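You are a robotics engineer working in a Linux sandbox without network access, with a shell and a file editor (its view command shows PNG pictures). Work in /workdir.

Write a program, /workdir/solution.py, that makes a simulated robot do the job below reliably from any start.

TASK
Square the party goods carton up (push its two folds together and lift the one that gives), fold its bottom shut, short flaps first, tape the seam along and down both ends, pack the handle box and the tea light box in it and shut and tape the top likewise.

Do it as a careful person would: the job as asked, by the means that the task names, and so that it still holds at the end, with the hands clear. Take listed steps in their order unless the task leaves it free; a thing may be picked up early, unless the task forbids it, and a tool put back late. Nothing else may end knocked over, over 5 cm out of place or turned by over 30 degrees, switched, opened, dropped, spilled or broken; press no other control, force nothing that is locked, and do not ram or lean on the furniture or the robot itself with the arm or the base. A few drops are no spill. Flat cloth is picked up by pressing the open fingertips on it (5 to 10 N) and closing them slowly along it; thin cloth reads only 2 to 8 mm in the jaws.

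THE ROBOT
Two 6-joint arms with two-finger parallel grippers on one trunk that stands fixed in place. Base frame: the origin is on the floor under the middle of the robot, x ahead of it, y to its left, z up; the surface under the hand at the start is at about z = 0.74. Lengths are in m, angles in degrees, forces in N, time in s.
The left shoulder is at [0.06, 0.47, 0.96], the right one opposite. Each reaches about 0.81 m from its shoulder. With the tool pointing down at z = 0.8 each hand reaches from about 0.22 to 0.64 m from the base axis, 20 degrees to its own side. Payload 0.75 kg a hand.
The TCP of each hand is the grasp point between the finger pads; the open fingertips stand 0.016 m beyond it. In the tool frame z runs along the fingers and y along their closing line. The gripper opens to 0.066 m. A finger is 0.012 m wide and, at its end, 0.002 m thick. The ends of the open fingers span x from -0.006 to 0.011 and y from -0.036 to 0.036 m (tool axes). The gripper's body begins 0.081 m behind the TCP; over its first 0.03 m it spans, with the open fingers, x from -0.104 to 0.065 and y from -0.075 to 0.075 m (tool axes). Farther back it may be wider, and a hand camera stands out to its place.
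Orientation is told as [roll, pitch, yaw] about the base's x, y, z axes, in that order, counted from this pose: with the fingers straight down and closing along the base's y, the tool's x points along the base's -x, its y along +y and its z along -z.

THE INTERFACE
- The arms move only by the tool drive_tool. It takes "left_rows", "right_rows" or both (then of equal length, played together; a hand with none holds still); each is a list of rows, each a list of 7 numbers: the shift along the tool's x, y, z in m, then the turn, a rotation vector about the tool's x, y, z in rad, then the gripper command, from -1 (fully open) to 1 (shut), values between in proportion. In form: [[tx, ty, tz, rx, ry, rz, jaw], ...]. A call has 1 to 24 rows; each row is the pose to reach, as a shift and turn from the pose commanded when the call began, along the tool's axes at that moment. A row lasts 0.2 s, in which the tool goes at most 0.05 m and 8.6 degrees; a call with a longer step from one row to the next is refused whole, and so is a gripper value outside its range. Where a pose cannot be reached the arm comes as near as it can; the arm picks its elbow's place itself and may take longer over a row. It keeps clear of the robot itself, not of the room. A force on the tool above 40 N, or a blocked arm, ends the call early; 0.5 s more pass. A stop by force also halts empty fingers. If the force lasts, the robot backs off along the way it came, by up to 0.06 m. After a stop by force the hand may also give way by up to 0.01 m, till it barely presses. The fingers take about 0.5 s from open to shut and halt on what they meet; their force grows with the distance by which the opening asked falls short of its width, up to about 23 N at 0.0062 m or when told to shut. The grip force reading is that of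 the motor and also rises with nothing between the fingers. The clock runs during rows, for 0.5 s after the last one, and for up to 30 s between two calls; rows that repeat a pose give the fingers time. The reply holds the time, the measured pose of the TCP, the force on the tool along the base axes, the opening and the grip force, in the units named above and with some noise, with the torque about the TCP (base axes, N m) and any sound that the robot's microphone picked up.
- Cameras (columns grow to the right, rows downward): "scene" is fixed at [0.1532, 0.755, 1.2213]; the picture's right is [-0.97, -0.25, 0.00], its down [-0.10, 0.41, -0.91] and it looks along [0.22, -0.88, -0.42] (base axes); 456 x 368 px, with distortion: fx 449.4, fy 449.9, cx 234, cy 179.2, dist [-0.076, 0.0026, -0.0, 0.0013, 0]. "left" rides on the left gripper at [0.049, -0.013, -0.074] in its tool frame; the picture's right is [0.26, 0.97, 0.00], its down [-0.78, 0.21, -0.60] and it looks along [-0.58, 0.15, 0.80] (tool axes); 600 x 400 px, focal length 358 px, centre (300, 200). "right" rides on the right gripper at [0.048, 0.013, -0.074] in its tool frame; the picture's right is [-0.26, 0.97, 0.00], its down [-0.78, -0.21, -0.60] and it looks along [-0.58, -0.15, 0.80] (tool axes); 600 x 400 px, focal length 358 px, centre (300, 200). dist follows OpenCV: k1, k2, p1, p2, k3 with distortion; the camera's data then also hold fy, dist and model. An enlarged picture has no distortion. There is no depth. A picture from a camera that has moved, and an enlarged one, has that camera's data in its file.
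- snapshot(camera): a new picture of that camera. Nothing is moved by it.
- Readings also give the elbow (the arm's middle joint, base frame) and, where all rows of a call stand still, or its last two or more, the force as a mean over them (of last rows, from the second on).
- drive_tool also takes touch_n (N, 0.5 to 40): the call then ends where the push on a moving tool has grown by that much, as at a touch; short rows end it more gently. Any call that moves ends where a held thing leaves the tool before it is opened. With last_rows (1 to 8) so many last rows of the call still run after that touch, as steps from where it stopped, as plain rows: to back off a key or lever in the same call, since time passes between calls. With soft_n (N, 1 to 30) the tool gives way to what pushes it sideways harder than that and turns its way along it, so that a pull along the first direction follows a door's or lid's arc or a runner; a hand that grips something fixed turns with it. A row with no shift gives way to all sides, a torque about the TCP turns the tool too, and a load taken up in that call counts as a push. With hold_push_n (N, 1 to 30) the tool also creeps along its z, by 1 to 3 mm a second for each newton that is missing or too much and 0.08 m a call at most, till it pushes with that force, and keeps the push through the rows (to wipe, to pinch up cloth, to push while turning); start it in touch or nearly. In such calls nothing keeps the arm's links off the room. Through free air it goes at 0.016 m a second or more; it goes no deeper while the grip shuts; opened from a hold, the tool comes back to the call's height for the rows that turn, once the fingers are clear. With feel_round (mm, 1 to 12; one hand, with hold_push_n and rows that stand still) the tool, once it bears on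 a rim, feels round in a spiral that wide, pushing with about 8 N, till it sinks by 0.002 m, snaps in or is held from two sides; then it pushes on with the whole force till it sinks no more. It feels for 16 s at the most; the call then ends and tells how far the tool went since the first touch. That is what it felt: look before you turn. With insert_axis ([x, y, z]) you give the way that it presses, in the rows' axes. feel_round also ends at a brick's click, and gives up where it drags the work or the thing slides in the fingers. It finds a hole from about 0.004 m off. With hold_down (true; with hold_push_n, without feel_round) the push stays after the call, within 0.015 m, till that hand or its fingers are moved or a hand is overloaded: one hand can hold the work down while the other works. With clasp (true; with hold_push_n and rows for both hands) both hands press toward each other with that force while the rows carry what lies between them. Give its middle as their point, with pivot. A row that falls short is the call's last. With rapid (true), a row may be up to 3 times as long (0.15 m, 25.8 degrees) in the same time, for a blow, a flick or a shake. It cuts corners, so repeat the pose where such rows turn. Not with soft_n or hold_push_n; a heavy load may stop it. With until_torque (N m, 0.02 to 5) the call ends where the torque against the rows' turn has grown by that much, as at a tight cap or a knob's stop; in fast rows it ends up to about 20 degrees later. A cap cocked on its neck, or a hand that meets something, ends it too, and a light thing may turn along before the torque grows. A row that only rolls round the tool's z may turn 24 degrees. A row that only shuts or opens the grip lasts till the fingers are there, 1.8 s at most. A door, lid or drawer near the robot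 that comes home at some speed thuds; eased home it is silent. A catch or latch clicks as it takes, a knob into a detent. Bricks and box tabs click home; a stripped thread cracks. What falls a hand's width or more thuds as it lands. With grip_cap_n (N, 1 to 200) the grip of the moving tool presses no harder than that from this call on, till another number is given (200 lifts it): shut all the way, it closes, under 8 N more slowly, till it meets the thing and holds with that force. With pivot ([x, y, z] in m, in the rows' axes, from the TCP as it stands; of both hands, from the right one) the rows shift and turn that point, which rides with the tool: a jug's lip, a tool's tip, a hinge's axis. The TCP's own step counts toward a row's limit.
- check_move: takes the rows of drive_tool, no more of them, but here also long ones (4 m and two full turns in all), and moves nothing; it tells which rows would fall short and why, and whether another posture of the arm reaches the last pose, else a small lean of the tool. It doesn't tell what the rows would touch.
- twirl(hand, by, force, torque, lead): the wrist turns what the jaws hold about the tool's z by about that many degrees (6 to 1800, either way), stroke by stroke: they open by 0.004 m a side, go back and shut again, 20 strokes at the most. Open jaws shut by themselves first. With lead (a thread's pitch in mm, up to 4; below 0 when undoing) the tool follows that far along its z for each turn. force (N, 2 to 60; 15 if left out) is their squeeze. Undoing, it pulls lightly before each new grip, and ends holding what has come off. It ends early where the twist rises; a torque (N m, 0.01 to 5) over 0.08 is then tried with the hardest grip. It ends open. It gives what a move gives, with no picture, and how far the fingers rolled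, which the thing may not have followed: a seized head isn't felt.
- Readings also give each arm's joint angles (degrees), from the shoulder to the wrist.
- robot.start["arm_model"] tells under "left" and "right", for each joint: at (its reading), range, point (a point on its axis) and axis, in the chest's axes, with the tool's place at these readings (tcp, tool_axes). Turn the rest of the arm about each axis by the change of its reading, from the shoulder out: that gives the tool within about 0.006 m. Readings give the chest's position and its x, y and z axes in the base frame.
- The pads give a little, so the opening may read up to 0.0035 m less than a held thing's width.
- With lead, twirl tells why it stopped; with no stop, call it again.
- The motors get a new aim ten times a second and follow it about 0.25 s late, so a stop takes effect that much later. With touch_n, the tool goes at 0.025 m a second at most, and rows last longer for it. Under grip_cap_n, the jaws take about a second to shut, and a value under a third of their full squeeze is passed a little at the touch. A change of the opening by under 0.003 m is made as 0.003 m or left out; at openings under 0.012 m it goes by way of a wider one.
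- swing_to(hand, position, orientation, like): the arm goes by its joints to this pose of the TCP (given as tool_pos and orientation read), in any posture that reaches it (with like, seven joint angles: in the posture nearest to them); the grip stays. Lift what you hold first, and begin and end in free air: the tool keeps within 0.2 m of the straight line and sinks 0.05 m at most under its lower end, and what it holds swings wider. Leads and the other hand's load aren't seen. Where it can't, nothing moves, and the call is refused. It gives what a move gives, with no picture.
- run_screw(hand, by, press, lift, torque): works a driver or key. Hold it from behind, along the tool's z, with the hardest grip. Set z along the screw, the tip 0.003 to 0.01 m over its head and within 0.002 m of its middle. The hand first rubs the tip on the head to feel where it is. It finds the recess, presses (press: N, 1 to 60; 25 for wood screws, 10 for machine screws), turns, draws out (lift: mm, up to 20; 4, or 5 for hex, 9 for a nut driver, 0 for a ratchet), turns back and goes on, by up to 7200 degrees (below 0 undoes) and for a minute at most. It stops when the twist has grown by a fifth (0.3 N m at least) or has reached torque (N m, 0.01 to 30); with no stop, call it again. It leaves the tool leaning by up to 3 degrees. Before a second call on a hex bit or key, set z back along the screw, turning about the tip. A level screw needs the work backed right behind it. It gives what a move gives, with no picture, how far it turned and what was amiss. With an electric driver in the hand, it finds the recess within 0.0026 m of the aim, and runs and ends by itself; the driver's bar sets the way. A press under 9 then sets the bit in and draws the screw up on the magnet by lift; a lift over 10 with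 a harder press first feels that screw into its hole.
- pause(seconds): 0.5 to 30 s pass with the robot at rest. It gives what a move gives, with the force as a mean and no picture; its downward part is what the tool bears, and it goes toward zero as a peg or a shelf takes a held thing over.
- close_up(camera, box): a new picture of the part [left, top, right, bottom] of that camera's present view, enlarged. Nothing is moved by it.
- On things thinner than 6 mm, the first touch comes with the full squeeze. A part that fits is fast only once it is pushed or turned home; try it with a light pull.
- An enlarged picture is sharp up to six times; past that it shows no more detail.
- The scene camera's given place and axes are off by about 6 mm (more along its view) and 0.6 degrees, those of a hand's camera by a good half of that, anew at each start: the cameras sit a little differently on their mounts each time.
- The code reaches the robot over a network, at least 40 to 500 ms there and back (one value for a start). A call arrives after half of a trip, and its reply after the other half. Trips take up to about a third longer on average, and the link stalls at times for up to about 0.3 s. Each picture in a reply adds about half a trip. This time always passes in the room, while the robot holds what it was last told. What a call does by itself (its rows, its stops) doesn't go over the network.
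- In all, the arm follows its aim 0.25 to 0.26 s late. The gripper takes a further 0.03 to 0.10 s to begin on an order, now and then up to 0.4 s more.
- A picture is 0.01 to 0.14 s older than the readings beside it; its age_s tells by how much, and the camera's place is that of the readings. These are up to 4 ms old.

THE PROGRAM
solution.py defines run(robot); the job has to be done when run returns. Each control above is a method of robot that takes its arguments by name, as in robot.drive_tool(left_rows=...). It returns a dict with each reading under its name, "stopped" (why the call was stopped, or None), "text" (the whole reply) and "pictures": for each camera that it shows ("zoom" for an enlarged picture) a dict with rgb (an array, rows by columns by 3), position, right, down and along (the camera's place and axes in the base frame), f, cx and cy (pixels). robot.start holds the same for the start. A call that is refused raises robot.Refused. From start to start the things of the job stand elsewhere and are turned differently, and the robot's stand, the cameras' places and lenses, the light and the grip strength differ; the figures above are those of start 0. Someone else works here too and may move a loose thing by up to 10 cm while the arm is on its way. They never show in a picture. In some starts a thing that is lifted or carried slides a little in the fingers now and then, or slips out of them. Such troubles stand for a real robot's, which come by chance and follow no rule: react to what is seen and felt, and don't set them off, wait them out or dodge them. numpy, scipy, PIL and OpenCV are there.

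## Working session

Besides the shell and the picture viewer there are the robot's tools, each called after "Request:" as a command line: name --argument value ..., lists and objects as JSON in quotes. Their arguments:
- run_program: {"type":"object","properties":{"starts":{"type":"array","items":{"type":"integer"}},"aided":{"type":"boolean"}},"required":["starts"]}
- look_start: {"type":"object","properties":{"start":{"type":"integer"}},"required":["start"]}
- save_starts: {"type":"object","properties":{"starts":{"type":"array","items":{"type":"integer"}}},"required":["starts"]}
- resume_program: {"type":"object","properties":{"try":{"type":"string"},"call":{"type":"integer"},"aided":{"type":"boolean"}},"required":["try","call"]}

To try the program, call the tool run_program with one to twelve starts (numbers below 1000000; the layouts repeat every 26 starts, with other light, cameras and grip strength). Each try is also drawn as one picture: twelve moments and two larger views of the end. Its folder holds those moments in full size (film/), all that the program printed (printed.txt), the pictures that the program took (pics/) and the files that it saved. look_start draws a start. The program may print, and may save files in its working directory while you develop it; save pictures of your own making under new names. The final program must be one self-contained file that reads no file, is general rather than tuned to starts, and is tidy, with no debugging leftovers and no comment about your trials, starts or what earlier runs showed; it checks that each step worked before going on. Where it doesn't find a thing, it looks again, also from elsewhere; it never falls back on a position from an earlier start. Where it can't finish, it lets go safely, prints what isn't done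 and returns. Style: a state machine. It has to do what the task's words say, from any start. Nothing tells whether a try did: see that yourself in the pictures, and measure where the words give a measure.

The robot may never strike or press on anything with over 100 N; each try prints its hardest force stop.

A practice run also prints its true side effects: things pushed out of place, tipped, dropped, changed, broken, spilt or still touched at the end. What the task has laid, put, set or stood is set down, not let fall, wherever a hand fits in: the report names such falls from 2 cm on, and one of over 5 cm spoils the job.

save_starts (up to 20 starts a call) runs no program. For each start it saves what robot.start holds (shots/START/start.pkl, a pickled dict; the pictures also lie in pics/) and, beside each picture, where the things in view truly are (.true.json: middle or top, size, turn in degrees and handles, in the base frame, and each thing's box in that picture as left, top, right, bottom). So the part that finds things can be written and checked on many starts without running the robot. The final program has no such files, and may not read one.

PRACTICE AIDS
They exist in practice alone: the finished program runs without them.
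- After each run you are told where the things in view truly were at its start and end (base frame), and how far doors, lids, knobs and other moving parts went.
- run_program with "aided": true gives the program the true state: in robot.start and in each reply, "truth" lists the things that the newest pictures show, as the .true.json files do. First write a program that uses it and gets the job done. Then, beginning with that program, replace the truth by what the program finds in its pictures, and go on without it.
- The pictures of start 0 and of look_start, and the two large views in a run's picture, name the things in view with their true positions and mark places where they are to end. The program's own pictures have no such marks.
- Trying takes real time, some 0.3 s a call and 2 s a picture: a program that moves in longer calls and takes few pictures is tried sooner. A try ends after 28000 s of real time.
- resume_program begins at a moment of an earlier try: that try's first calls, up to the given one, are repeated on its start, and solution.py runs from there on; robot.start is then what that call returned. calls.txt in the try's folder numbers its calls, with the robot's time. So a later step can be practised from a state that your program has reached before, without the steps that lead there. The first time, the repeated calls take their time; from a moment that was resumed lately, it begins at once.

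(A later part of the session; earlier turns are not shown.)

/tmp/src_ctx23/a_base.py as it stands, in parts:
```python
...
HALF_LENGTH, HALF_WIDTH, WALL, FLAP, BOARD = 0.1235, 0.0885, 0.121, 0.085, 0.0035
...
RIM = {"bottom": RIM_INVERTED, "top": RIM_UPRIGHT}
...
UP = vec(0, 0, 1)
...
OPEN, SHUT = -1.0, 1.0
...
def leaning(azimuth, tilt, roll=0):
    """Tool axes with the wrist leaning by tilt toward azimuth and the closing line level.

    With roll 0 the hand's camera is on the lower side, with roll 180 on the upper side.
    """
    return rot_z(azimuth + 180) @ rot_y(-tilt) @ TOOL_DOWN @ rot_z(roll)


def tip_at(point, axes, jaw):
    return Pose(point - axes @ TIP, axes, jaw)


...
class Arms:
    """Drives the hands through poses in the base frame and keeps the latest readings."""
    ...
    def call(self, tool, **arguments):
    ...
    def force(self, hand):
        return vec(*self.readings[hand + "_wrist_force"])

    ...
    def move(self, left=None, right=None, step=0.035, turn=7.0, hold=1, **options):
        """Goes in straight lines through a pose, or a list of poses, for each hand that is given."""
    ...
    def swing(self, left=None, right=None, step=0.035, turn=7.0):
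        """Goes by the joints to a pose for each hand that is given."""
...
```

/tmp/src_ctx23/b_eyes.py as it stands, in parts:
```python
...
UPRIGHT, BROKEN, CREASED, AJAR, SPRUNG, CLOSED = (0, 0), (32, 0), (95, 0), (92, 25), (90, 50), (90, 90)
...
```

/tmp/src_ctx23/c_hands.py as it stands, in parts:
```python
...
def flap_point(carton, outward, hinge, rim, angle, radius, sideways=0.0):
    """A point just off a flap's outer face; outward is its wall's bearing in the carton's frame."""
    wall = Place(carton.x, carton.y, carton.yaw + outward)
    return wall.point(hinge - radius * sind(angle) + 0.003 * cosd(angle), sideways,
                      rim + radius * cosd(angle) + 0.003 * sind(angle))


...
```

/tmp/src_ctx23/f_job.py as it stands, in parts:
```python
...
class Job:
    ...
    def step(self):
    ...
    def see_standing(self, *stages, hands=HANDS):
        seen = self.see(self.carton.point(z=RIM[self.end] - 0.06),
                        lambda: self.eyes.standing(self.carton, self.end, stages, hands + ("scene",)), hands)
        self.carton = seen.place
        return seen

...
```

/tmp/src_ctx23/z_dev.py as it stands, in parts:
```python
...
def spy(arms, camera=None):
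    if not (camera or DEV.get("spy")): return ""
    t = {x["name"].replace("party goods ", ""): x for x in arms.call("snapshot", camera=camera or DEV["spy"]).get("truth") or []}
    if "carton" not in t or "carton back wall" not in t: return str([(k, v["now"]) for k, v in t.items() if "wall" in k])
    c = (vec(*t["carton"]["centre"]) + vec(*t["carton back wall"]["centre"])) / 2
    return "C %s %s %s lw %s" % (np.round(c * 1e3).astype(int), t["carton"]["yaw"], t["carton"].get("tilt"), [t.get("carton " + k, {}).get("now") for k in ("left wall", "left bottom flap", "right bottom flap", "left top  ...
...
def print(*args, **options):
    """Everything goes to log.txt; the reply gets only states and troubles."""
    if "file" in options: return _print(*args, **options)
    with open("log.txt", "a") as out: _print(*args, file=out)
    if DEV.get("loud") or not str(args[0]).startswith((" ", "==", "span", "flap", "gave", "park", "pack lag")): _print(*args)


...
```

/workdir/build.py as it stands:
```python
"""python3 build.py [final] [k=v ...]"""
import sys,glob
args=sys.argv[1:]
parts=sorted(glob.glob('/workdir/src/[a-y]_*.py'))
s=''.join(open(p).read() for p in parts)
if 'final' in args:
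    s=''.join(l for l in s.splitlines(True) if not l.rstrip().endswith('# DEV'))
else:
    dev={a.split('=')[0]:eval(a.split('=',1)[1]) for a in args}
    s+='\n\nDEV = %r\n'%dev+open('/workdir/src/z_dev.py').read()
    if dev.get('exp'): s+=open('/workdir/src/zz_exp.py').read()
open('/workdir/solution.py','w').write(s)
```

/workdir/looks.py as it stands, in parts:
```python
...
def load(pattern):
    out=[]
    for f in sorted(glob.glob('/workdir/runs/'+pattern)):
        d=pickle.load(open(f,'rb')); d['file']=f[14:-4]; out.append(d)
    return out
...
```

```bash
cd /workdir && cat src/z_dev.py
```

```text
# ---------------------------------------------------------------------------- DEV ONLY
import pickle, os, traceback
np.set_printoptions(precision=4, suppress=True, linewidth=170)
SEEN = dict(truth={}, fresh=[], pictures={}, fits=[])
mm = lambda v: "(" + " ".join("%.0f" % (x * 1e3) for x in v) + ")"
show = lambda p: "(%.0f %.0f %.1f)" % (p[0] * 1e3, p[1] * 1e3, p[2])


def off(p, t, period=360):
    return "" if t is None else "err(%.0f %.0f %.1f)" % ((p[0] - t[0]) * 1e3, (p[1] - t[1]) * 1e3, wrap(p[2] - t[2], period))


def true_middle():
    t = SEEN["truth"]
    if "carton" not in SEEN["fresh"] or "carton back wall" not in SEEN["fresh"]:
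        return Place(*t["carton inside top"]["centre"][:2], t["carton inside top"]["yaw"]) if "carton inside top" in SEEN["fresh"] else None
    c = (vec(*t["carton"]["centre"]) + vec(*t["carton back wall"]["centre"])) / 2
    return Place(c[0], c[1], t["carton"]["yaw"])


def true_roller(hand):
    g = SEEN["truth"]["blue tape gun"]
    h = vec(*g["handles"][0]); d = unit(vec(*g["centre"]) - h)
    y = -unit(hand.R[:, 1] - d * (hand.R[:, 1] @ d)); a = math.degrees(math.atan2(0.017, 0.0935))
    return h + 0.235 * (d * cosd(a) - y * sind(a)) - 0.0335 * (y * cosd(a) + d * sind(a))


def describe(kind, result, args, arms):
    t = {k: v for k, v in SEEN["truth"].items() if k in SEEN["fresh"]}
    flaps = " ".join("".join(w[0] for w in k.split()[1:]) + "=%.0f" % v["now"] for k, v in sorted(t.items()) if "now" in v and "carton" in k and abs(v["now"]) > 1.5 and ("wall" not in k or "left" in k))
    thing = lambda n, add=0: (*t[n]["centre"][:2], t[n]["yaw"] + add) if n in t else None
    if kind.startswith("gun"):
        side, result = ("", result) if kind == "gun_below" else ("side %d " % result[1], result[0])
        g = t.get("blue tape gun")
        return side + show(result) + off(result, g and (*Place(*g["handles"][0][:2], g["yaw"]).point(0.13, 0.0265)[:2], g["yaw"])) + (" tilt %s" % g.get("tilt") if g else "")
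    if kind == "boxes": return " ".join(n[0] + show(p) + off(p, thing(n), 180) for n, p in result.items())
    if kind == "box_below": return args[0][0] + show(result) + off(result, thing(args[0]), 180)
    if kind == "lying": return show(result[0]) + off(result[0], thing("carton", 180)) + " open %.0f " % result[1] + flaps
    if kind == "standing": return show(result.place) + off(result.place, true_middle(), 180) + " skew %.0f short %s long %s | " % (result.skew, result.short_flaps.round(), result.long_flaps.round()) + flaps
    if kind == "short_flaps": return show(result[0]) + off(result[0], true_middle(), 180) + " %s | " % result[1] + flaps
    if kind == "roller":
        c, r = args[0], result; tc = true_middle(); hand = arms.pose("right")
        text = show(c) + off(c, tc, 180) + " at " + mm(c.local(r)) + " hand " + mm((r - hand.p) @ hand.R)
        if tc and "blue tape gun" in t: text += " err " + mm(c.local(r) - tc._replace(yaw=c.yaw + wrap(tc.yaw - c.yaw, 180)).local(true_roller(hand)))
        return text
    if kind in ("roller_on_top", "roller_ahead"):
        tc = true_middle()
        return mm(result) + (" true " + mm(tc._replace(yaw=args[0].yaw + wrap(tc.yaw - args[0].yaw, 180)).local(true_roller(arms.pose("right")))[:2]) if tc and "blue tape gun" in t else "")
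    return str(result)


def logged(kind):
    plain_method = getattr(Eyes, kind)
    def method(self, *args, **options):
        SEEN.update(fresh=[], pictures={}, fits=[]); mounts = copy.deepcopy(self.mounts); text = "UNSEEN"
        try:
            result = plain_method(self, *args, **options)
            try: text = describe(kind, result, args, self.arms)
            except Exception as e: text = repr(e)
            return result
        finally:
            print("   [%d] %s %s sup %s" % (self.arms.count, kind, text, " ".join(SEEN["fits"] if len(SEEN["fits"]) < 9 else sorted(SEEN["fits"])[-3:])))
            pickle.dump(dict(kind=kind, call=self.arms.count, pictures=SEEN["pictures"], truth=SEEN["truth"], fresh=SEEN["fresh"], mounts=mounts, astride=self.astride,
                             hands={h: tuple(self.arms.pose(h, self.arms.width(h))) for h in HANDS}, args=[plain(a) for a in args], options=options),
                        open("look_%03d_%s.pkl" % (self.arms.count, kind), "wb"))
    setattr(Eyes, kind, method)
for kind in [k for k in vars(Eyes) if not k.startswith("_") and k not in ("look", "hand_view", "locate", "shut", "fit_lying", "fit_standing", "fit_gun")]: logged(kind)
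_fit = fit
def fit(model, views, start, slack, **options):
    found = _fit(model, views, start, slack, **options)
    if slack[0] > 1e-5: SEEN["fits"].append("%.2f" % found.support)
    return found


_call = Arms.call
Arms.count = 0
def _counted(self, tool, **arguments):
    self.count += 1
    reply = _call(self, tool, **arguments)
    if tool == "snapshot":
        SEEN["pictures"][arguments["camera"]] = reply["pictures"][arguments["camera"]]
        for thing in reply.get("truth") or []:
            name = thing["name"].replace("party goods ", "")
            SEEN["truth"][name] = thing; SEEN["fresh"].append(name)
    return reply
Arms.call = _counted
def spy(arms, camera=None):
    if not (camera or DEV.get("spy")): return ""
    t = {x["name"].replace("party goods ", ""): x for x in arms.call("snapshot", camera=camera or DEV["spy"]).get("truth") or []}
    if "carton" not in t or "carton back wall" not in t: return str([(k, v["now"]) for k, v in t.items() if "wall" in k])
    c = (vec(*t["carton"]["centre"]) + vec(*t["carton back wall"]["centre"])) / 2
    return "C %s %s %s lw %s" % (np.round(c * 1e3).astype(int), t["carton"]["yaw"], t["carton"].get("tilt"), [t.get("carton " + k, {}).get("now") for k in ("left wall", "left bottom flap", "right bottom flap", "left top flap")])
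_drive = Arms.drive
def _traced(self, rows, options):
    try:
        _drive(self, rows, options)
    finally:
        where = [f for f in traceback.extract_stack() if f.filename.endswith("solution.py") and f.name not in ("run", "drive", "move", "_traced", "both", "swing", "settle", "grip", "go", "_go", "press")][-1]
        f = lambda v, k=1: "(" + " ".join("%.0f" % (x * k) for x in v) + ")"
        heard = " ".join(line[6:] for line in self.readings["text"].splitlines() if line.startswith("heard"))
        with open("trace.txt", "a") as out:
            print("[%d] %s:%d" % (self.count, where.name, where.lineno), *["%s %s d%s F%s w%.0f" % (h[0], f(self.tip(h), 1e3), f(self.tip(h) - rows[h][-1].p - rows[h][-1].R @ TIP, 1e3), f(self.readings[h + "_wrist_force"]), self.width(h) * 1e3) for h in rows], self.readings["stopped"] or "", heard, spy(self), file=out)
Arms.drive = _traced
_plain_go = Taping.go
def _go(self, along, z, lean):
    torque = _plain_go(self, along, z, lean); arms = self.arms; hand = arms.pose("right"); carton = self.carton
    heard = " ".join(line[6:] for line in arms.readings["text"].splitlines() if line.startswith("heard")); true = ""
    if DEV.get("roller"):
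        SEEN["fresh"] = []; arms.call("snapshot", camera="right"); arms.call("snapshot", camera=DEV["roller"])
        if true_middle(): SEEN["middle"] = true_middle()._replace(yaw=carton.yaw + wrap(true_middle().yaw - carton.yaw, 180))
        carton = SEEN.get("middle", carton)
        g = SEEN["truth"]["blue tape gun"]; d = carton.local(vec(*g["handles"][0])) - carton.local(true_roller(hand))
        true = "true" + "*" * ("middle" in SEEN) + mm(carton.local(true_roller(hand) - TOP[self.end] * UP)) + " lean %.0f" % math.degrees(math.atan2(d[0], d[2])) + " C" + show(carton) + " F" + mm(arms.force("right") @ rot_z(carton.yaw) / 1e3)
    print("[%d]" % arms.count, mm((along, z, lean / 1e3)), "side %.0f" % (self.trim[1] * 1e3), "read", mm(self.read()), "est", mm(self.where()), true, "T%.2f" % torque, "w%.1f" % (arms.width("right") * 1e3), heard, file=open("tape.txt", "a"))
    return torque
Taping.go = _go


def plain(v):
    if isinstance(v, (Place, Pose, Grasp)): return ("@", type(v).__name__, tuple(v))
    if isinstance(v, Taping): return ("#", data(v))
    if type(v) is dict: return {plain(k): plain(x) for k, x in v.items()}
    if type(v) is tuple: return tuple(plain(x) for x in v)
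    return v


def unplain(v, job=None):
    if isinstance(v, tuple) and v and isinstance(v[0], str) and v[0] == "@": return globals()[v[1]](*v[2])
    if isinstance(v, tuple) and v and isinstance(v[0], str) and v[0] == "#":
        t = Taping(job.arms, job.eyes, None, None, None); vars(t).update(unplain(v[1])); return t
    if type(v) is dict: return {unplain(k): unplain(x, job) for k, x in v.items()}
    if type(v) is tuple: return tuple(unplain(x, job) for x in v)
    return v


def data(o):
    return {k: plain(v) for k, v in vars(o).items() if k not in ("robot", "readings", "arms", "eyes", "work", "box_work", "gun_work")}


_init = Trouble.__init__
def _where(self, *args):
    _init(self, *args)
    if not isinstance(self, Unseen): print("   !!", args, [(f.name, f.lineno) for f in traceback.extract_stack() if f.filename.endswith("solution.py") and not f.name.startswith("_") and f.name not in ("run", "step", "move", "both")])
Trouble.__init__ = _where
_print = print
def print(*args, **options):
    """Everything goes to log.txt; the reply gets only states and troubles."""
    if "file" in options: return _print(*args, **options)
    with open("log.txt", "a") as out: _print(*args, file=out)
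    if DEV.get("loud") or not str(args[0]).startswith((" ", "==", "span", "flap", "gave", "park", "pack lag")): _print(*args)


def run(robot):
    job = Job(robot)
    parts = dict(job=job, work=job.work, arms=job.arms, eyes=job.eyes, gun=job.gun_work, box=job.box_work)
    if DEV.get("resume"):
        import glob
        saved = pickle.load(open(glob.glob("/workdir/runs/%s*/at_%03d_*.pkl" % DEV["resume"])[0], "rb"))
        for k, o in parts.items(): vars(o).update(unplain(saved.get(k, {}), job))
        vars(job).pop("creasings", None); job.state = DEV.get("state", saved["state"]); vars(job).pop("to_pack", None); job.done |= set(DEV.get("done", ()))
        if job.taping: job.rips[job.taping.end] = job.taping.rips
        for k in ("short", "long"):
            for e in RIM:
                if job.bends[e, k]: job.bends[e, dict(short=SHORT_FLAPS, long=LONG_FLAPS)[k].wall] = 4
        job.arms.call("pause", seconds=0.5)
    if DEV.get("exp"):
        return experiment(job)
    count = troubles = 0
    while job.state and count < DEV.get("states", 150):
        count += 1
        print("== [%d] %s %s t=%.0f" % (job.arms.count, job.end, job.state, job.arms.readings["time_s"]))
        pickle.dump(dict(state=job.state, **{k: data(o) for k, o in parts.items()}), open("at_%03d_%s.pkl" % (job.arms.count, job.state), "wb"))
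        if job.state == DEV.get("until") and count > 1: break
        if job.state == "recover":
            for h in HANDS: print("  ", h, job.arms.pose(h).p, job.arms.readings[h + "_joint angles"], job.arms.readings[h + "_wrist_force"], job.arms.width(h))
            troubles += 1
            if troubles > DEV.get("troubles", 2): break
        job.step()
    print("END", job.end, job.state, [step for step in STEPS if step not in job.done])
```

```bash
cd /workdir && awk -F'[][]' '$2>=395 && $2<=495' runs/151_start154/trace.txt | cut -c1-210 | head -70; ls runs/151_start154/pics | awk -F_ '$1>=419 && $1<=512' | tr '\n' ' '
```

```text
[395] see:2008 l (446 581 1094) d(-1 2 -3) F(-7 -3 -6) w66   
[398] pick:1441 l (532 303 873) d(1 -2 3) F(1 0 4) w66   
[399] pick:1444 l (531 303 872) d(1 -2 2) F(2 -1 2) w66   
[400] pick:1445 l (530 303 870) d(-0 -4 2) F(2 -2 2) w66   
[401] pick:1445 l (530 305 869) d(-0 -3 2) F(2 -1 2) w66   
[403] pick:1444 l (546 313 789) d(-3 -1 -1) F(-7 2 3) w66   
[404] pick:1445 l (550 313 790) d(-3 -2 -1) F(-8 4 2) w66   
[406] pick:1451 l (552 317 781) d(-4 -2 -0) F(-8 3 3) w66   
[407] pick:1453 l (556 316 754) d(0 -2 3) F(-0 -0 2) w66   
[408] pick:1461 l (556 316 753) d(0 -3 2) F(-3 0 2) w44   
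[409] pick:1463 l (539 321 840) d(-1 2 -10) F(9 -3 -5) w44   
[410] pack:1528 l (391 231 995) d(0 1 -3) F(7 -5 -1) w44   
[411] pack:1529 l (381 -60 997) d(-1 -0 -1) F(-7 13 -5) w44   
[412] lower:1517 l (417 -57 911) d(-2 3 -2) F(-7 11 -2) w44   
[413] lower:1517 l (418 -61 875) d(-1 -1 3) F(0 -0 2) w44   
[414] lower:1517 l (390 -57 822) d(8 2 5) F(2 -0 3) w44   
[415] lower:1517 l (323 -55 788) d(-1 2 -0) F(-5 8 2) w44   
[416] touch_down:1551 l (325 -60 771) d(0 -2 9) F(-5 7 10) w44   
[417] release:1474 l (324 -63 771) d(-0 -5 9) F(-8 11 8) w56   
[418] rise:1524 l (402 -59 984) d(2 1 -14) F(-2 3 -5) w66   
[419] look_into:1561 l (398 -36 1013) d(1 -2 -14) F(7 -9 0) w66   
[420] look_into:1561 l (400 -32 1023) d(2 -3 -12) F(11 -13 3) w66   
[422] see:2008 l (262 238 1140) d(-1 -2 1) F(4 -5 4) w66 r (257 -344 1138) d(1 1 -1) F(5 1 5) w66   
[423] see:2008 l (255 249 1139) d(-0 -2 -0) F(5 -4 5) w66 r (256 -345 1138) d(0 0 -1) F(5 2 3) w66   
[427] break_creases:1236 l (373 79 985) d(-2 3 -1) F(-4 8 -2) w66 r (367 -171 984) d(-2 -3 -2) F(-5 -6 -1) w66   
[428] break_creases:1237 l (376 74 987) d(-1 2 -1) F(-5 8 -4) w66 r (369 -168 985) d(-2 -2 -3) F(-5 -6 -4) w66   
[429] break_creases:1238 l (377 75 928) d(-0 3 1) F(-5 9 -1) w66 r (374 -167 930) d(2 -2 2) F(-1 0 3) w66   
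[430] break_creases:1239 l (379 77 928) d(1 5 1) F(-6 10 0) w3 r (374 -168 929) d(3 -3 1) F(-3 -5 2) w3   
[431] break_creases:1242 l (379 78 928) d(2 4 -1) F(-5 8 -1) w3 r (375 -168 929) d(-3 -4 -1) F(-4 -5 1) w2   
[432] break_creases:1245 l (381 72 928) d(4 11 1) F(-7 14 3) w10 r (381 -164 926) d(4 -13 -2) F(-6 -12 4) w10   
[433] break_creases:1245 l (390 69 928) d(13 18 2) F(-6 16 5) w16 r (389 -163 926) d(12 -21 -0) F(-3 -14 6) w16   
[434] break_creases:1245 l (400 67 928) d(23 26 4) F(-0 12 14) w22 r (396 -159 927) d(19 -28 2) F(-5 -16 10) w22   
[435] break_creases:1245 l (413 66 927) d(36 35 7) F(-0 17 13) w25 r (404 -156 926) d(27 -34 4) F(2 -15 15) w25   
[436] break_creases:1245 l (419 65 925) d(42 41 8) F(1 20 16) w30 r (408 -154 923) d(31 -40 5) F(-3 -21 18) w29   
[437] break_creases:1245 l (427 65 925) d(50 48 13) F(-2 25 21) w33 r (411 -151 919) d(34 -43 6) F(-5 -24 20) w33   
[438] break_creases:1245 l (435 65 922) d(58 54 15) F(-2 27 22) w35 r (415 -150 913) d(37 -48 6) F(-6 -28 23) w35   
[439] break_creases:1245 l (435 66 916) d(57 59 16) F(-3 2 -2) w41 r (412 -151 909) d(35 -54 8) F(-4 -3 -1) w35 stopped in row 2 (right hand): the force on the tool passed its limit at 46 N (the readings are fr
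[440] retreat:357 l (435 67 917) d(1 1 0) F(-1 1 -1) w66   
[441] retreat:357 r (414 -151 911) d(1 0 1) F(-1 -1 -1) w66   
[442] retreat:367 l (426 75 950) d(4 -1 -4) F(6 -6 -2) w66 r (403 -161 941) d(1 -1 -7) F(0 0 -6) w66   
[443] retreat:367 l (427 75 1043) d(0 -0 -7) F(-1 1 -5) w66 r (403 -162 1034) d(1 -0 -7) F(0 -0 -6) w66   
[444] retreat:367 r (403 -163 1060) d(-0 -1 -5) F(-1 -1 -5) w66   
[445] retreat:368 l (302 298 1186) d(1 -0 2) F(6 -3 5) w66 r (300 -299 1183) d(-0 -1 -0) F(-0 0 -5) w66   
[448] see:2008 l (256 252 1134) d(1 -0 -5) F(5 -3 6) w66 r (255 -343 1137) d(0 1 -2) F(5 2 5) w66   
[452] break_creases:1236 l (429 79 978) d(-2 4 -8) F(-6 8 -1) w66 r (397 -170 978) d(-4 -3 -8) F(-5 -5 -1) w66   
[453] break_creases:1237 l (431 74 985) d(-1 3 -9) F(-8 9 -4) w66 r (402 -166 984) d(-4 -3 -9) F(-6 -6 -3) w66   
[454] break_creases:1237 l (431 74 985) d(0 1 -10) F(0 0 -0) w66 r (402 -167 985) d(-3 -2 -10) F(-6 -5 -3) w66   
[455] break_creases:1237 l (431 74 984) d(1 -0 -12) F(6 -6 2) w66 r (402 -167 985) d(-3 -2 -10) F(-4 -3 -4) w66   
[456] break_creases:1237 l (430 75 982) d(1 -1 -16) F(8 -8 2) w66 r (401 -167 986) d(-3 -2 -11) F(-4 -4 -4) w66   
[457] break_creases:1238 l (429 79 933) d(-0 3 -5) F(2 -0 4) w66 r (403 -165 933) d(-1 -0 -4) F(-1 -0 3) w66   
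[458] break_creases:1239 l (429 80 931) d(-0 4 -7) F(-1 2 4) w3 r (403 -165 932) d(-1 -0 -4) F(-1 -2 5) w2   
[459] break_creases:1242 l (383 83 931) d(9 6 -9) F(9 -7 4) w3 r (381 -166 933) d(3 -1 -6) F(8 8 4) w2   
[460] break_creases:1245 l (376 75 927) d(2 11 -10) F(-3 6 2) w10 r (379 -161 931) d(2 -9 -5) F(-4 -8 4) w10   
[461] break_creases:1245 l (385 73 928) d(11 19 -9) F(-4 12 6) w16 r (387 -158 931) d(9 -16 -4) F(-0 -6 8) w16   
[462] break_creases:1245 l (394 70 928) d(20 26 -6) F(-0 13 7) w22 r (393 -155 931) d(15 -23 -2) F(-3 -13 10) w21   
[463] break_creases:1245 l (403 67 927) d(29 32 -4) F(-1 16 11) w25 r (400 -151 930) d(23 -28 0) F(1 -14 10) w34   
[464] break_creases:1245 l (408 65 926) d(34 38 -1) F(-6 24 15) w29 r (407 -154 924) d(29 -39 -2) F(1 -20 12) w29   
[465] break_creases:1245 l (413 63 924) d(40 42 2) F(-2 22 18) w32 r (410 -154 920) d(32 -46 -1) F(-3 -24 18) w33   
[466] break_creases:1245 l (419 62 921) d(46 47 4) F(-4 26 22) w35 r (415 -153 918) d(37 -51 2) F(-5 -29 23) w34   
[467] break_creases:1245 l (423 62 914) d(49 52 3) F(-5 29 24) w35 r (418 -153 911) d(40 -55 1) F(-5 -31 24) w36   
[468] break_creases:1245 l (429 65 906) d(56 57 2) F(3 -3 3) w31 r (424 -157 906) d(47 -61 3) F(2 -3 4) w31   
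[469] break_creases:1248 l (417 75 980) d(43 48 -8) F(-0 -0 -5) w40 r (413 -166 979) d(35 -51 -6) F(1 0 -5) w40   
[470] see:2008 l (286 280 1153) d(28 26 14) F(5 -4 5) w66 r (275 -374 1147) d(17 -31 8) F(1 0 -2) w66   
[474] break_creases:1236 l (475 126 996) d(42 54 10) F(-7 8 -2) w66 r (449 -224 993) d(30 -54 7) F(-6 -5 -1) w66   
[475] break_creases:1237 l (466 111 991) d(45 50 15) F(1 -1 4) w66 r (442 -210 990) d(35 -52 11) F(-0 0 2) w66   
[476] break_creases:1237 l (454 98 985) d(45 50 14) F(1 -2 4) w66 r (431 -197 986) d(36 -50 10) F(1 1 4) w66   
[477] break_creases:1237 l (443 87 980) d(46 50 8) F(-5 6 -2) w66 r (421 -184 985) d(38 -50 10) F(1 1 4) w66   
[478] break_creases:1237 l (433 74 985) d(45 50 6) F(-7 9 -4) w66 r (418 -174 980) d(37 -52 4) F(-6 -6 -4) w66   
[479] break_creases:1238 l (437 78 925) d(49 53 7) F(-6 9 -0) w66 r (421 -175 924) d(40 -53 8) F(-2 -2 2) w66   
[480] break_creases:1239 l (435 76 925) d(47 51 7) F(-5 8 -0) w3 r (418 -171 923) d(36 -49 7) F(-4 -3 2) w3   
430_left.json 430_left.png 433_left.json 433_left.png 434_right.json 434_right.png 435_scene.json 435_scene.png 437_left.json 437_left.png 438_scene.json 438_scene.png 443_left.json 443_left.png 446_left.json 446_left.png 463_left.json 463_left.png 466_left.json 466_left.png 467_right.json 467_right.png 468_scene.json 468_scene.png 491_left.json 491_left.png 492_right.json 492_right.png 493_scene.json 493_scene.png 
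```

```bash
cd /workdir && cat looks.py | head -40; python3 - <<'E'
import pickle,cv2,numpy as np
d='runs/151_start154/'
ims=[]
for f in ('look_426_standing.pkl','look_473_standing.pkl','look_523_short_flaps.pkl'):
    L=pickle.load(open(d+f,'rb'))
    row=[cv2.resize(L['pictures'][c]['rgb'],(600,400)) for c in ('left','right','scene')]
    ims.append(np.hstack(row))
cv2.imwrite('view/a.png',np.vstack(ims)[:,:,::-1])
E
for s in 148 149 151 153 155 157 158 159 163 152; do echo "--$s"; n=$(grep -m1 "top break_short_flaps" runs/151_start$s/log.txt | sed 's/.*\[\([0-9]*\)\].*/\1/'); awk -F'[][]' -v n=$n '$2>=n && $2<=n+25' runs/151_start$s/trace.txt | grep "break_creases:1245" | head -9 | sed 's/.*l (.*) d(\(.*\)) F(\(.*\)) w.* r (.*) d(\(.*\)) F(\(.*\)) w.*/\2|\4/' | awk '{printf "%s/%s ", $2, $4} END {print ""}'; done
```

```text
import glob,pickle,sys,numpy as np
from PIL import Image, ImageDraw
def load(pattern):
    out=[]
    for f in sorted(glob.glob('/workdir/runs/'+pattern)):
        d=pickle.load(open(f,'rb')); d['file']=f[14:-4]; out.append(d)
    return out
def sheet(ims,cols,name='a',w=500):
    ims=[(Image.fromarray(np.ascontiguousarray(i).astype(np.uint8)).convert('RGB'),t) for i,t in ims]
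    ims=[(i.resize((w,int(i.height*w/i.width)),Image.LANCZOS),t) for i,t in ims]
    h=max(i.height for i,_ in ims)
    W=Image.new('RGB',(w*cols,h*((len(ims)+cols-1)//cols)))
    for k,(i,t) in enumerate(ims):
        ImageDraw.Draw(i).text((3,3),t,fill=(255,255,0)); W.paste(i,((k%cols)*w,(k//cols)*h))
    W.save('/workdir/view/%s.png'%name)
--148
9/-5 6/-6 7/-3 6/-2 2/-3 2/-3 3/-0 0/-3 -2/-2 
--149
4/-2 7/-5 6/-5 2/-4 2/-2 0/-2 -3/-3 -6/-1 -8/1 
--151
8/-8 5/-6 2/-4 3/-3 -1/-2 -1/-1 -2/-3 -3/-1 -6/-1 
--153
8/-6 4/-6 2/-4 4/-1 -0/-4 -2/-2 -4/-2 -3/-1 -5/1 
--155
8/-6 8/-3 4/-4 3/-2 2/-3 0/-2 -2/-2 -5/-1 -5/-0 
--157
8/-8 8/-6 7/-5 2/-4 1/-3 1/-2 -3/-2 -3/-3 -5/-0 
--158
2/-4 6/-3 2/-4 3/-2 2/-2 -2/-2 -2/-1 -6/-2 -5/-0 
--159
6/-6 6/-4 3/-4 1/-5 -2/-4 2/-4 1/-4 -2/-3 -4/-1 
--163
9/-6 5/-3 5/-4 1/-4 1/-3 2/-3 -1/-3 -7/-2 -8/-1 
--152
4/-2 7/-2 0/-2 1/-3 2/-1 -1/-2 0/-2 -4/-1 -6/-1 
```

View /workdir/view/a.png

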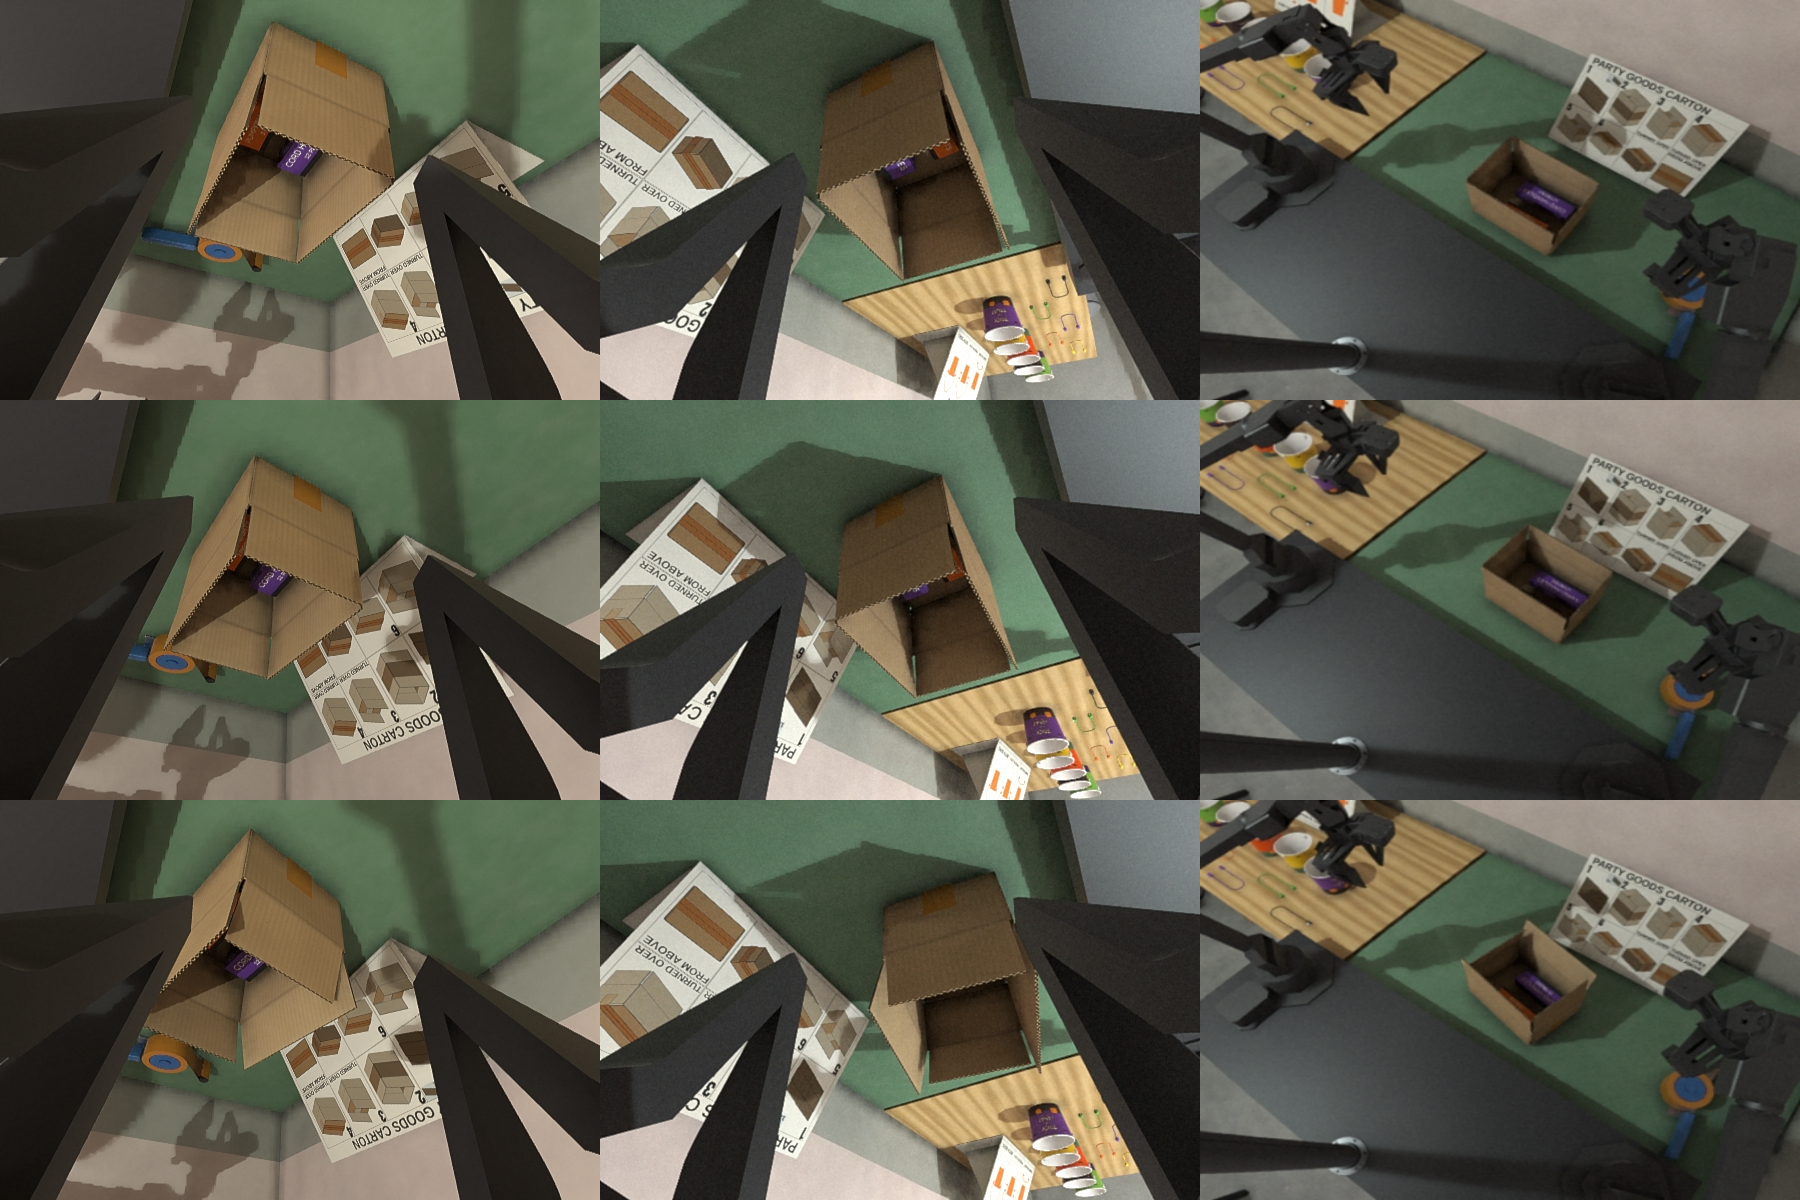

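```bash
cd /workdir && for d in runs/151_start* runs/145_start*; do echo -n "${d:5} "; awk '/top turn_back/{f=1} f&&/\] standing/{match($0,/long \[[^]]*\]/); printf "%s ", substr($0,RSTART+5,RLENGTH-5)} /top break_short_flaps/{g++} g&&/\] standing/{print ""; exit}' $d/log.txt; echo; done | grep -v '^$'; awk '/bottom turn_over/{f=1} f' runs/151_start154/log.txt | head -32 | cut -c1-150; awk -F'[][]' '$2>=340 && $2<=394' runs/151_start154/trace.txt | cut -c1-170 | grep -v "see:\|pick:"
```

```text
151_start148 [6. 9.] [0. 5.] [0. 6.] [-1.  4.] [-1.  4.] 
151_start149 [3. 2.] [2. 3.] [1. 4.] [1. 4.] [1. 2.] [1. 2.] 
151_start150 
151_start151 [5. 5.] [1. 3.] [1. 3.] [1. 3.] [0. 3.] 
151_start152 [ 6. -4.] [0. 4.] [-0.  4.] [-3.  2.] [-2.  1.] 
151_start153 [12.  5.] [-4.  5.] [-1.  5.] [-5.  3.] [-4.  3.] 
151_start154 [9. 8.] [0. 8.] [1. 8.] [-3.  5.] [-5.  5.] 
151_start155 [5. 6.] [7. 3.] [8. 3.] [-1.  3.] [-0.  3.] 
151_start157 [4. 3.] [-3.  3.] [-3.  3.] [-3.  3.] [-1.  3.] [1. 3.] 
151_start158 [4. 2.] [5. 2.] [4. 2.] [-1.  2.] [-3.  3.] 
151_start159 [9. 4.] [-2.  5.] [-1.  5.] [-4.  4.] [-4.  3.] 
151_start163 [0. 2.] [1. 3.] [1. 3.] [1. 1.] [1. 2.] 
145_start130 
145_start132 
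145_start133 
145_start134 [8. 6.] [0. 4.] [0. 4.] [-0.  4.] [-2.  4.] [-2.  4.] 
145_start135 [7. 3.] [-1.  5.] [-2.  5.] [-3.  3.] [-3.  4.] 
145_start136 [4. 5.] [-1.  3.] [-1.  3.] [-4.  3.] [0. 2.] 
145_start139 [7. 4.] [6. 4.] [5. 4.] [5. 2.] [0. 2.] 
145_start140 [10.  3.] [1. 5.] [1. 5.] [-0.  4.] [-1.  4.] 
145_start141 [-0.  3.] [2. 4.] [3. 4.] [6. 1.] [4. 2.] 
145_start142 [3. 4.] [0. 4.] [-0.  4.] [0. 3.] [-0.  3.] 
145_start145 [6. 4.] [1. 5.] [1. 5.] [-3.  4.] [-3.  4.] 
145_start147 [4. 7.] [1. 4.] [1. 4.] [1. 2.] [1. 2.] 
== [318] bottom turn_over t=624
   [323] standing (385 -94 166.7) skew -2 short [84. 89.] long [88. 92.] |  sup 0.92 0.82 0.92
span 0.005
span 0.0032
== [335] top turn_back t=672
   [339] standing (351 -127 178.9) skew 1 short [0. 3.] long [9. 8.] |  sup 0.93 0.93
flap 0.0025
== [347] top turn_back t=699
   [351] standing (370 -46 89.5) skew 3 short [1. 5.] long [0. 8.] |  sup 0.92 0.92
== [351] top pack t=702
   [355] standing (370 -46 89.6) skew 3 short [1. 5.] long [1. 8.] |  sup 0.92 0.92
   [358] boxes h(338 313 0.4) sup 0.95
   [365] box_below h(333 313 -0.8) sup 0.96 0.96
   [371] box_below h(338 314 -0.7) sup 0.96 0.96
pack handle box -0.005701681318937668 [-0.7  2.6  2.4]
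== [386] top check_packed t=770
      colour area 0.7
   [389] packed True sup 
== [389] top pack t=777
   [394] standing (363 -47 88.4) skew 3 short [2. 6.] long [-3.  5.] |  sup 0.92 0.92
   [397] boxes t(549 305 0.6) sup 0.95
   [402] box_below t(550 314 -0.0) sup 0.96 0.96
   [405] box_below t(550 317 -0.2) sup 0.97 0.97
pack tea light box 0.0014713516481419386 [-0.2 -1.   8.1]
== [418] top check_packed t=841
      colour area 0.9
   [421] packed True sup 
== [421] top break_short_flaps t=848
   [426] standing (362 -46 88.6) skew 3 short [3. 5.] long [-5.  5.] |  sup 0.93 0.93
flap 0.0027
flap 0.0026
   !! ('stopped in row 2 (right hand): the force on the tool passed its limit at 46 N (the readings are from after the stop)',) [('break_short_flaps',
[340] steer:1206 r (346 -217 992) d(-3 -4 -1) F(-7 -5 -1) w66   
[341] steer:1207 r (351 -213 993) d(-1 -3 -1) F(-6 -6 -4) w66   
[342] steer:1207 r (351 -212 993) d(0 -2 -2) F(0 -1 -1) w66   
[343] steer:1208 r (352 -211 928) d(2 -0 3) F(1 0 4) w66   
[344] steer:1209 r (352 -211 926) d(2 -0 2) F(1 1 4) w2   
[345] steer:1212 r (281 -47 927) d(1 -5 -1) F(-5 -10 0) w2   
[346] steer:1215 r (281 -47 927) d(1 -5 -1) F(1 0 -1) w66   
[347] steer:1216 r (280 -45 991) d(0 -3 -17) F(1 1 -4) w66   
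[377] pack:1528 l (393 234 992) d(-0 2 -6) F(5 -4 -1) w54   
[378] pack:1529 l (389 -57 996) d(-2 1 -2) F(-7 12 -5) w54   
[379] pack:1530 l (390 -59 998) d(-2 0 -2) F(-8 14 -6) w54   
[380] lower:1517 l (425 -57 912) d(-3 2 -3) F(-8 11 -1) w54   
[381] lower:1517 l (426 -61 875) d(-2 -2 3) F(1 -2 2) w54   
[382] lower:1517 l (395 -59 821) d(3 0 4) F(2 -2 1) w54   
[383] lower:1517 l (410 -57 794) d(-0 2 1) F(-2 3 2) w54   
[384] touch_down:1551 l (411 -58 766) d(1 1 4) F(-3 5 4) w54   
[385] release:1474 l (411 -58 766) d(1 1 4) F(-0 1 -0) w66   
[386] rise:1524 l (410 -56 986) d(2 2 -12) F(-3 5 -6) w66   
[387] look_into:1561 l (404 -34 1013) d(-0 -2 -13) F(6 -8 1) w66   
[388] look_into:1561 l (406 -30 1022) d(1 -2 -13) F(12 -12 3) w66   
```

```bash
cd /workdir && for d in runs/151_start* runs/145_start*; do echo -n "${d:5} "; awk '/^== /{st=$3" "$4} /\] standing/{match($0,/skew.*\] \|/); last=substr($0,RSTART+5,RLENGTH-7); gsub(/short |long |\./,"",last); gsub(/  */," ",last); gsub(/\[ /,"[",last)} /held back/{ if ($4>0.018) printf "| %s %s %s ", substr(st,1,1) (st~/break/?"S":"L"), last, $4}' $d/log.txt; echo; done; grep -h "standing" runs/1[34]*_start*/log.txt | grep "lbf\|rtf\|ftf\|btf" | head -12 | cut -c1-220
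```

```text
151_start148 
151_start149 
151_start150 | bS -4 [4 0] [1 -1] 0.029 
151_start151 | bS -12 [12 2] [0 -1] 0.034 | bS -32 [16 5] [2 4] 0.031 | bL -3 [95 96] [0 -2] 0.02 
151_start152 
151_start153 | bS -10 [4 5] [3 1] 0.019 | bL -3 [95 95] [-1 0] 0.025 
151_start154 | tS 3 [6 9] [-3 5] 0.078 | tS 3 [5 6] [-5 5] 0.152 
151_start155 | bS -4 [2 1] [5 0] 0.02 
151_start157 | bL -3 [84 90] [1 -1] 0.02 
151_start158 | bS -6 [2 6] [7 -1] 0.026 | bL -3 [108 92] [1 1] 0.025 
151_start159 | bL -3 [95 96] [-0 -1] 0.02 
151_start163 | bL -3 [83 89] [-2 -1] 0.02 
145_start130 
145_start132 | bS -6 [4 1] [-1 -0] 0.024 | bL -3 [108 100] [1 -0] 0.021 
145_start133 
145_start134 
145_start135 
145_start136 | bL -3 [91 95] [-1 1] 0.023 
145_start139 | bS -2 [2 4] [3 -1] 0.025 
145_start140 | bS -7 [1 4] [0 1] 0.02 
145_start141 
145_start142 | bS -11 [3 2] [5 1] 0.021 
145_start145 
145_start147 
   [142] standing (396 -42 90.4) skew -4 short [27. 38.] long [ 1. -1.] | lbf=36 lw=86 rbf=36 sup 0.72 0.78
   [160] standing (401 -43 89.5) skew -2 short [106.  88.] long [ 0. -2.] | lbf=104 lw=88 rbf=104 sup 0.73
   [174] standing (372 -131 168.5)err(7 -2 -0.5) skew -3 short [ 80. 107.] long [ 2. -2.] | lbf=98 sup 0.81
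   [193] standing (360 -147 168.5)err(3 -0 -0.5) skew -3 short [78. 89.] long [31. 20.] | bbf=16 fbf=32 lbf=91 rbf=90 sup 0.81 0.83 0.80
   [205] standing (358 -155 170.6)err(1 -2 0.6) skew -1 short [90. 88.] long [90. 95.] | bbf=90 fbf=89 lbf=91 lw=89 rbf=91 sup 0.95 0.81
   [453] standing (412 -204 190.0) skew -2 short [64. 88.] long [90. 90.] | bbf=90 fbf=90 lbf=91 lw=89 sup 0.85 0.83
   [461] standing (411 -201 190.2)err(2 -1 0.2) skew -2 short [74. 88.] long [89. 91.] | bbf=90 fbf=90 lbf=91 lw=89 rbf=92 sup 0.82 0.80
   [477] standing (363 -125 176.1)err(6 0 0.1) skew 1 short [1. 2.] long [9. 8.] | btf=4 sup 0.92
   [489] standing (370 -27 93.0) skew 2 short [-3.  7.] long [-2.  6.] | btf=4 lw=89 sup 0.89
   [502] standing (371 -44 93.4) skew 2 short [0. 6.] long [-2.  6.] | btf=4 lw=89 sup 0.89
   [506] standing (370 -44 93.4) skew 1 short [1. 8.] long [-2.  6.] | btf=4 lw=89 sup 0.89
   [543] standing (373 -42 93.1) skew 2 short [2. 9.] long [-2.  4.] | btf=2 lw=89 sup 0.89
```

```bash
cd /workdir && cat sub.py; cat > src/zz_exp.py <<'E'


def experiment(job):
    arms, work = job.arms, job.work
    def tell(tag):
        t = {x["name"].replace("party goods ", ""): x for x in arms.call("snapshot", camera="scene").get("truth") or []}
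        print(tag, [(k[7:], v["now"]) for k, v in t.items() if "now" in v and "carton" in k and "bottom" not in k], spy(arms, "scene")[:30])
    tell("start")
    seen = job.see_standing(UPRIGHT)
    carton, rim = seen.place, RIM["top"]
    for hand, outward in (("left", -90),):
        def finger(angle, rise=0.0, jaw=SHUT):
            point = flap_point(carton, outward, HALF_WIDTH - BOARD, rim + BOARD, angle, 0.065, 0.04) + rise * UP
            return tip_at(point, leaning(90, 20), jaw)
        arms.swing(left=finger(15, 0.06))
        arms.move(left=finger(15))
        for angle in (5, -5, -10, -15, -20, -25, -30):
            arms.move(left=finger(angle), step=0.005)
            tell("push %d F%s" % (angle, arms.force("left")))
        arms.move(left=[finger(5), finger(5, 0.08)], step=0.015)
        tell("left")
    job.state = "break_short_flaps"
    job.step()
    tell("after")
E
python3 build.py "resume=('151_start154',421)" exp=1 loud=1
```

```text
import os; os.chdir('/workdir')
F=dict(a='src/a_base.py',b='src/b_eyes.py',c='src/c_hands.py',d='src/d_boxes.py',e='src/e_gun.py',f='src/f_job.py',z='src/z_dev.py')
def sub(p,old,new):
    p=F.get(p,p); s=open(p).read(); assert s.count(old)>=1,(p,old); open(p,'w').write(s.replace(old,new))
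def between(p,a,b,new):
    p=F.get(p,p); s=open(p).read(); i=s.index(a); j=s.index(b,i) if b else len(s); open(p,'w').write(s[:i]+new+s[j:])
```

Request:
resume_program --try "151_start154" --call 421 --aided true

```text
start 154: the program crashed; ended at 877 s after 22 calls; force stops 0; side effects: parcel back top is still touched; picture: runs/152_start154/film.png
truly, at the start (base frame, m): handle box middle [0.246, 0.298, 0.759], turned -51.0 degrees; party goods carton inside top [0.275, -0.03, 0.828], turned -90.0 degrees; tea light box middle [0.484, 0.224, 0.758], turned 111.0 degrees; blue tape gun middle [0.354, -0.501, 0.769], turned 10.0 degrees; party goods carton left wall middle [0.33, 0.005, 0.749], turned to 2.0 degrees (shut 90.0, open 0.0); party goods carton left top flap middle [0.43, 0.005, 0.749], turned to 0.0 degrees (shut 90.0, open 0.0); party goods carton right top flap middle [0.43, -0.235, 0.745], turned to -0.0 degrees (shut 90.0, open 0.0); party goods carton left bottom flap middle [0.23, 0.005, 0.749], turned to 0.0 degrees (shut 90.0, open 0.0); party goods carton front top flap middle [0.434, -0.03, 0.742], turned to 0.0 degrees (shut 90.0, open 0.0); party goods carton back top flap middle [0.434, -0.2, 0.752], turned to 0.0 degrees (shut 90.0, open 0.0); party goods carton back wall middle [0.33, -0.2, 0.752], turned to 178.0 degrees (shut 90.0, open 0.0); party goods carton front bottom flap middle [0.226, -0.03, 0.742], turned to 0.0 degrees (shut 90.0, open 0.0); party goods carton back bottom flap middle [0.226, -0.2, 0.752], turned to 0.0 degrees (shut 90.0, open 0.0)
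truly, at the end (base frame, m): party goods carton middle [0.29, -0.029, 0.805], turned 82.0 degrees; handle box middle [0.42, -0.063, 0.767], turned 83.0 degrees; party goods carton inside top [0.375, -0.042, 0.749], turned 82.0 degrees; tea light box middle [0.336, -0.046, 0.767], turned 85.0 degrees; party goods carton back top flap middle [0.463, -0.048, 0.906], turned to 1.3 degrees (shut 90.0, open 0.0); party goods carton right top flap middle [0.395, 0.082, 0.904], turned to 0.0 degrees (shut 90.0, open 0.0); party goods carton back wall middle [0.462, -0.048, 0.802], turned to 92.3 degrees (shut 90.0, open 0.0); party goods carton front top flap middle [0.289, -0.029, 0.909], turned to -3.2 degrees (shut 90.0, open 0.0); party goods carton left top flap middle [0.36, -0.16, 0.904], turned to 0.0 degrees (shut 90.0, open 0.0); party goods carton right wall middle [0.394, 0.082, 0.804], turned to 87.7 degrees (shut 90.0, open 0.0); party goods carton back bottom flap middle [0.419, -0.042, 0.742], turned to 90.0 degrees (shut 90.0, open 0.0); party goods carton right bottom flap middle [0.388, 0.039, 0.747], turned to 89.8 degrees (shut 90.0, open 0.0); party goods carton left wall middle [0.359, -0.159, 0.804], turned to 87.7 degrees (shut 90.0, open 0.0); party goods carton front bottom flap middle [0.332, -0.035, 0.744], turned to 90.1 degrees (shut 90.0, open 0.0); party goods carton left bottom flap middle [0.362, -0.116, 0.747], turned to 89.8 degrees (shut 90.0, open 0.0); carton leaflet middle [0.714, -0.135, 0.873], turned -90.0 degrees
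truly, parts that move: party goods carton left wall turns from 90 (shut) to 0 (open) degrees: 2 at the start, 2 to 133.7 on the way, 87.7 at the end; party goods carton left top flap turns from 90 (shut) to 0 (open) degrees: 0 at the start, 0 to 0 on the way, 0 at the end; party goods carton right top flap turns from 90 (shut) to 0 (open) degrees: -0 at the start, -0 to -0 on the way, 0 at the end; party goods carton left bottom flap turns from 90 (shut) to 0 (open) degrees: 0 at the start, -0.2 to 164.3 on the way, 89.8 at the end; party goods carton front top flap turns from 90 (shut) to 0 (open) degrees: 0 at the start, -16.3 to 3.1 on the way, -3.2 at the end; party goods carton back top flap turns from 90 (shut) to 0 (open) degrees: 0 at the start, -1.1 to 18.3 on the way, 1.3 at the end; party goods carton back wall turns from 90 (shut) to 0 (open) degrees: 178 at the start, 46.3 to 178 on the way, 92.3 at the end; party goods carton front bottom flap turns from 90 (shut) to 0 (open) degrees: 0 at the start, -4.4 to 90.4 on the way, 90.1 at the end
start [('back top flap', 2.5), ('right top flap', 0.0), ('front top flap', -3.3), ('left top flap', 0.0), ('back wall', 92.3), ('right wall', 87.7), ('left wall', 87.7)] C [359 -46 802] 89.0 90 lw [87
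   [429] standing (362 -47 88.6) skew 3 short [3. 5.] long [-4.  5.] | btf=2 ftf=-3 lw=88 sup 0.93 0.93
push 5 F[-11.5  11.3  -2.7] [('back top flap', 2.0), ('right top flap', 0.0), ('back wall', 92.3), ('front top flap', -3.3), ('left top flap', 0.0), ('right wall', 87.7), ('left wall', 87.7)] C [362 -46 802] 88.0 90 lw [87
push -5 F[-12.5  13.6  -1.9] [('back top flap', 1.6), ('right top flap', 0.0), ('back wall', 92.3), ('front top flap', -3.2), ('left top flap', 0.0), ('right wall', 87.7), ('left wall', 87.7)] C [370 -41 802] 84.0 90 lw [87
push -10 F[-12.5  12.8  -2.7] [('back top flap', 1.3), ('right top flap', 0.0), ('back wall', 92.3), ('front top flap', -3.2), ('left top flap', 0.0), ('right wall', 87.7), ('left wall', 87.7)] C [372 -41 803] 83.0 91 lw [87
push -15 F[-9.5  8.  -1.1] [('back top flap', 1.3), ('right top flap', 0.0), ('back wall', 92.3), ('front top flap', -3.2), ('left top flap', 0.0), ('right wall', 87.7), ('left wall', 87.7)] C [376 -38 804] 82.0 91 lw [87
   !! ('the left hand cannot reach [ 0.473 -0.007  0.948]',) [('experiment', 2572)]
Traceback (most recent call last):
  File "solution.py", line 2542, in run
    return experiment(job)
  File "solution.py", line 2572, in experiment
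    arms.move(left=finger(angle), step=0.005)
    ~~~~~~~~~^^^^^^^^^^^^^^^^^^^^^^^^^^^^^^^^
  File "solution.py", line 295, in move
    raise Trouble(f"the {hand} hand cannot reach {poses[-1].p.round(3)}")
<run_path>.Trouble: the left hand cannot reach [ 0.473 -0.007  0.948]
```

```bash
cd /workdir && cat > src/zz_exp.py <<'E'


def experiment(job):
    arms, work = job.arms, job.work
    def tell(tag):
        t = {}
        for camera in ("scene", "left", "right"):
            t.update({x["name"].replace("party goods ", ""): x for x in arms.call("snapshot", camera=camera).get("truth") or []})
        print(tag, [(k[7:], v["now"]) for k, v in sorted(t.items()) if "now" in v and ("front top" in k or "back top" in k or "left wall" in k)], spy(arms, "scene")[:28], arms.force("left"), arms.force("right"))
    tell("start")
    old = Arms.drive
    def drive(self, rows, options):
        old(self, rows, options); tell(str(self.count))
    Arms.drive = drive
    job.step()
E
python3 build.py "resume=('151_start154',318)" exp=1 loud=1
```

```text
(no output)
```

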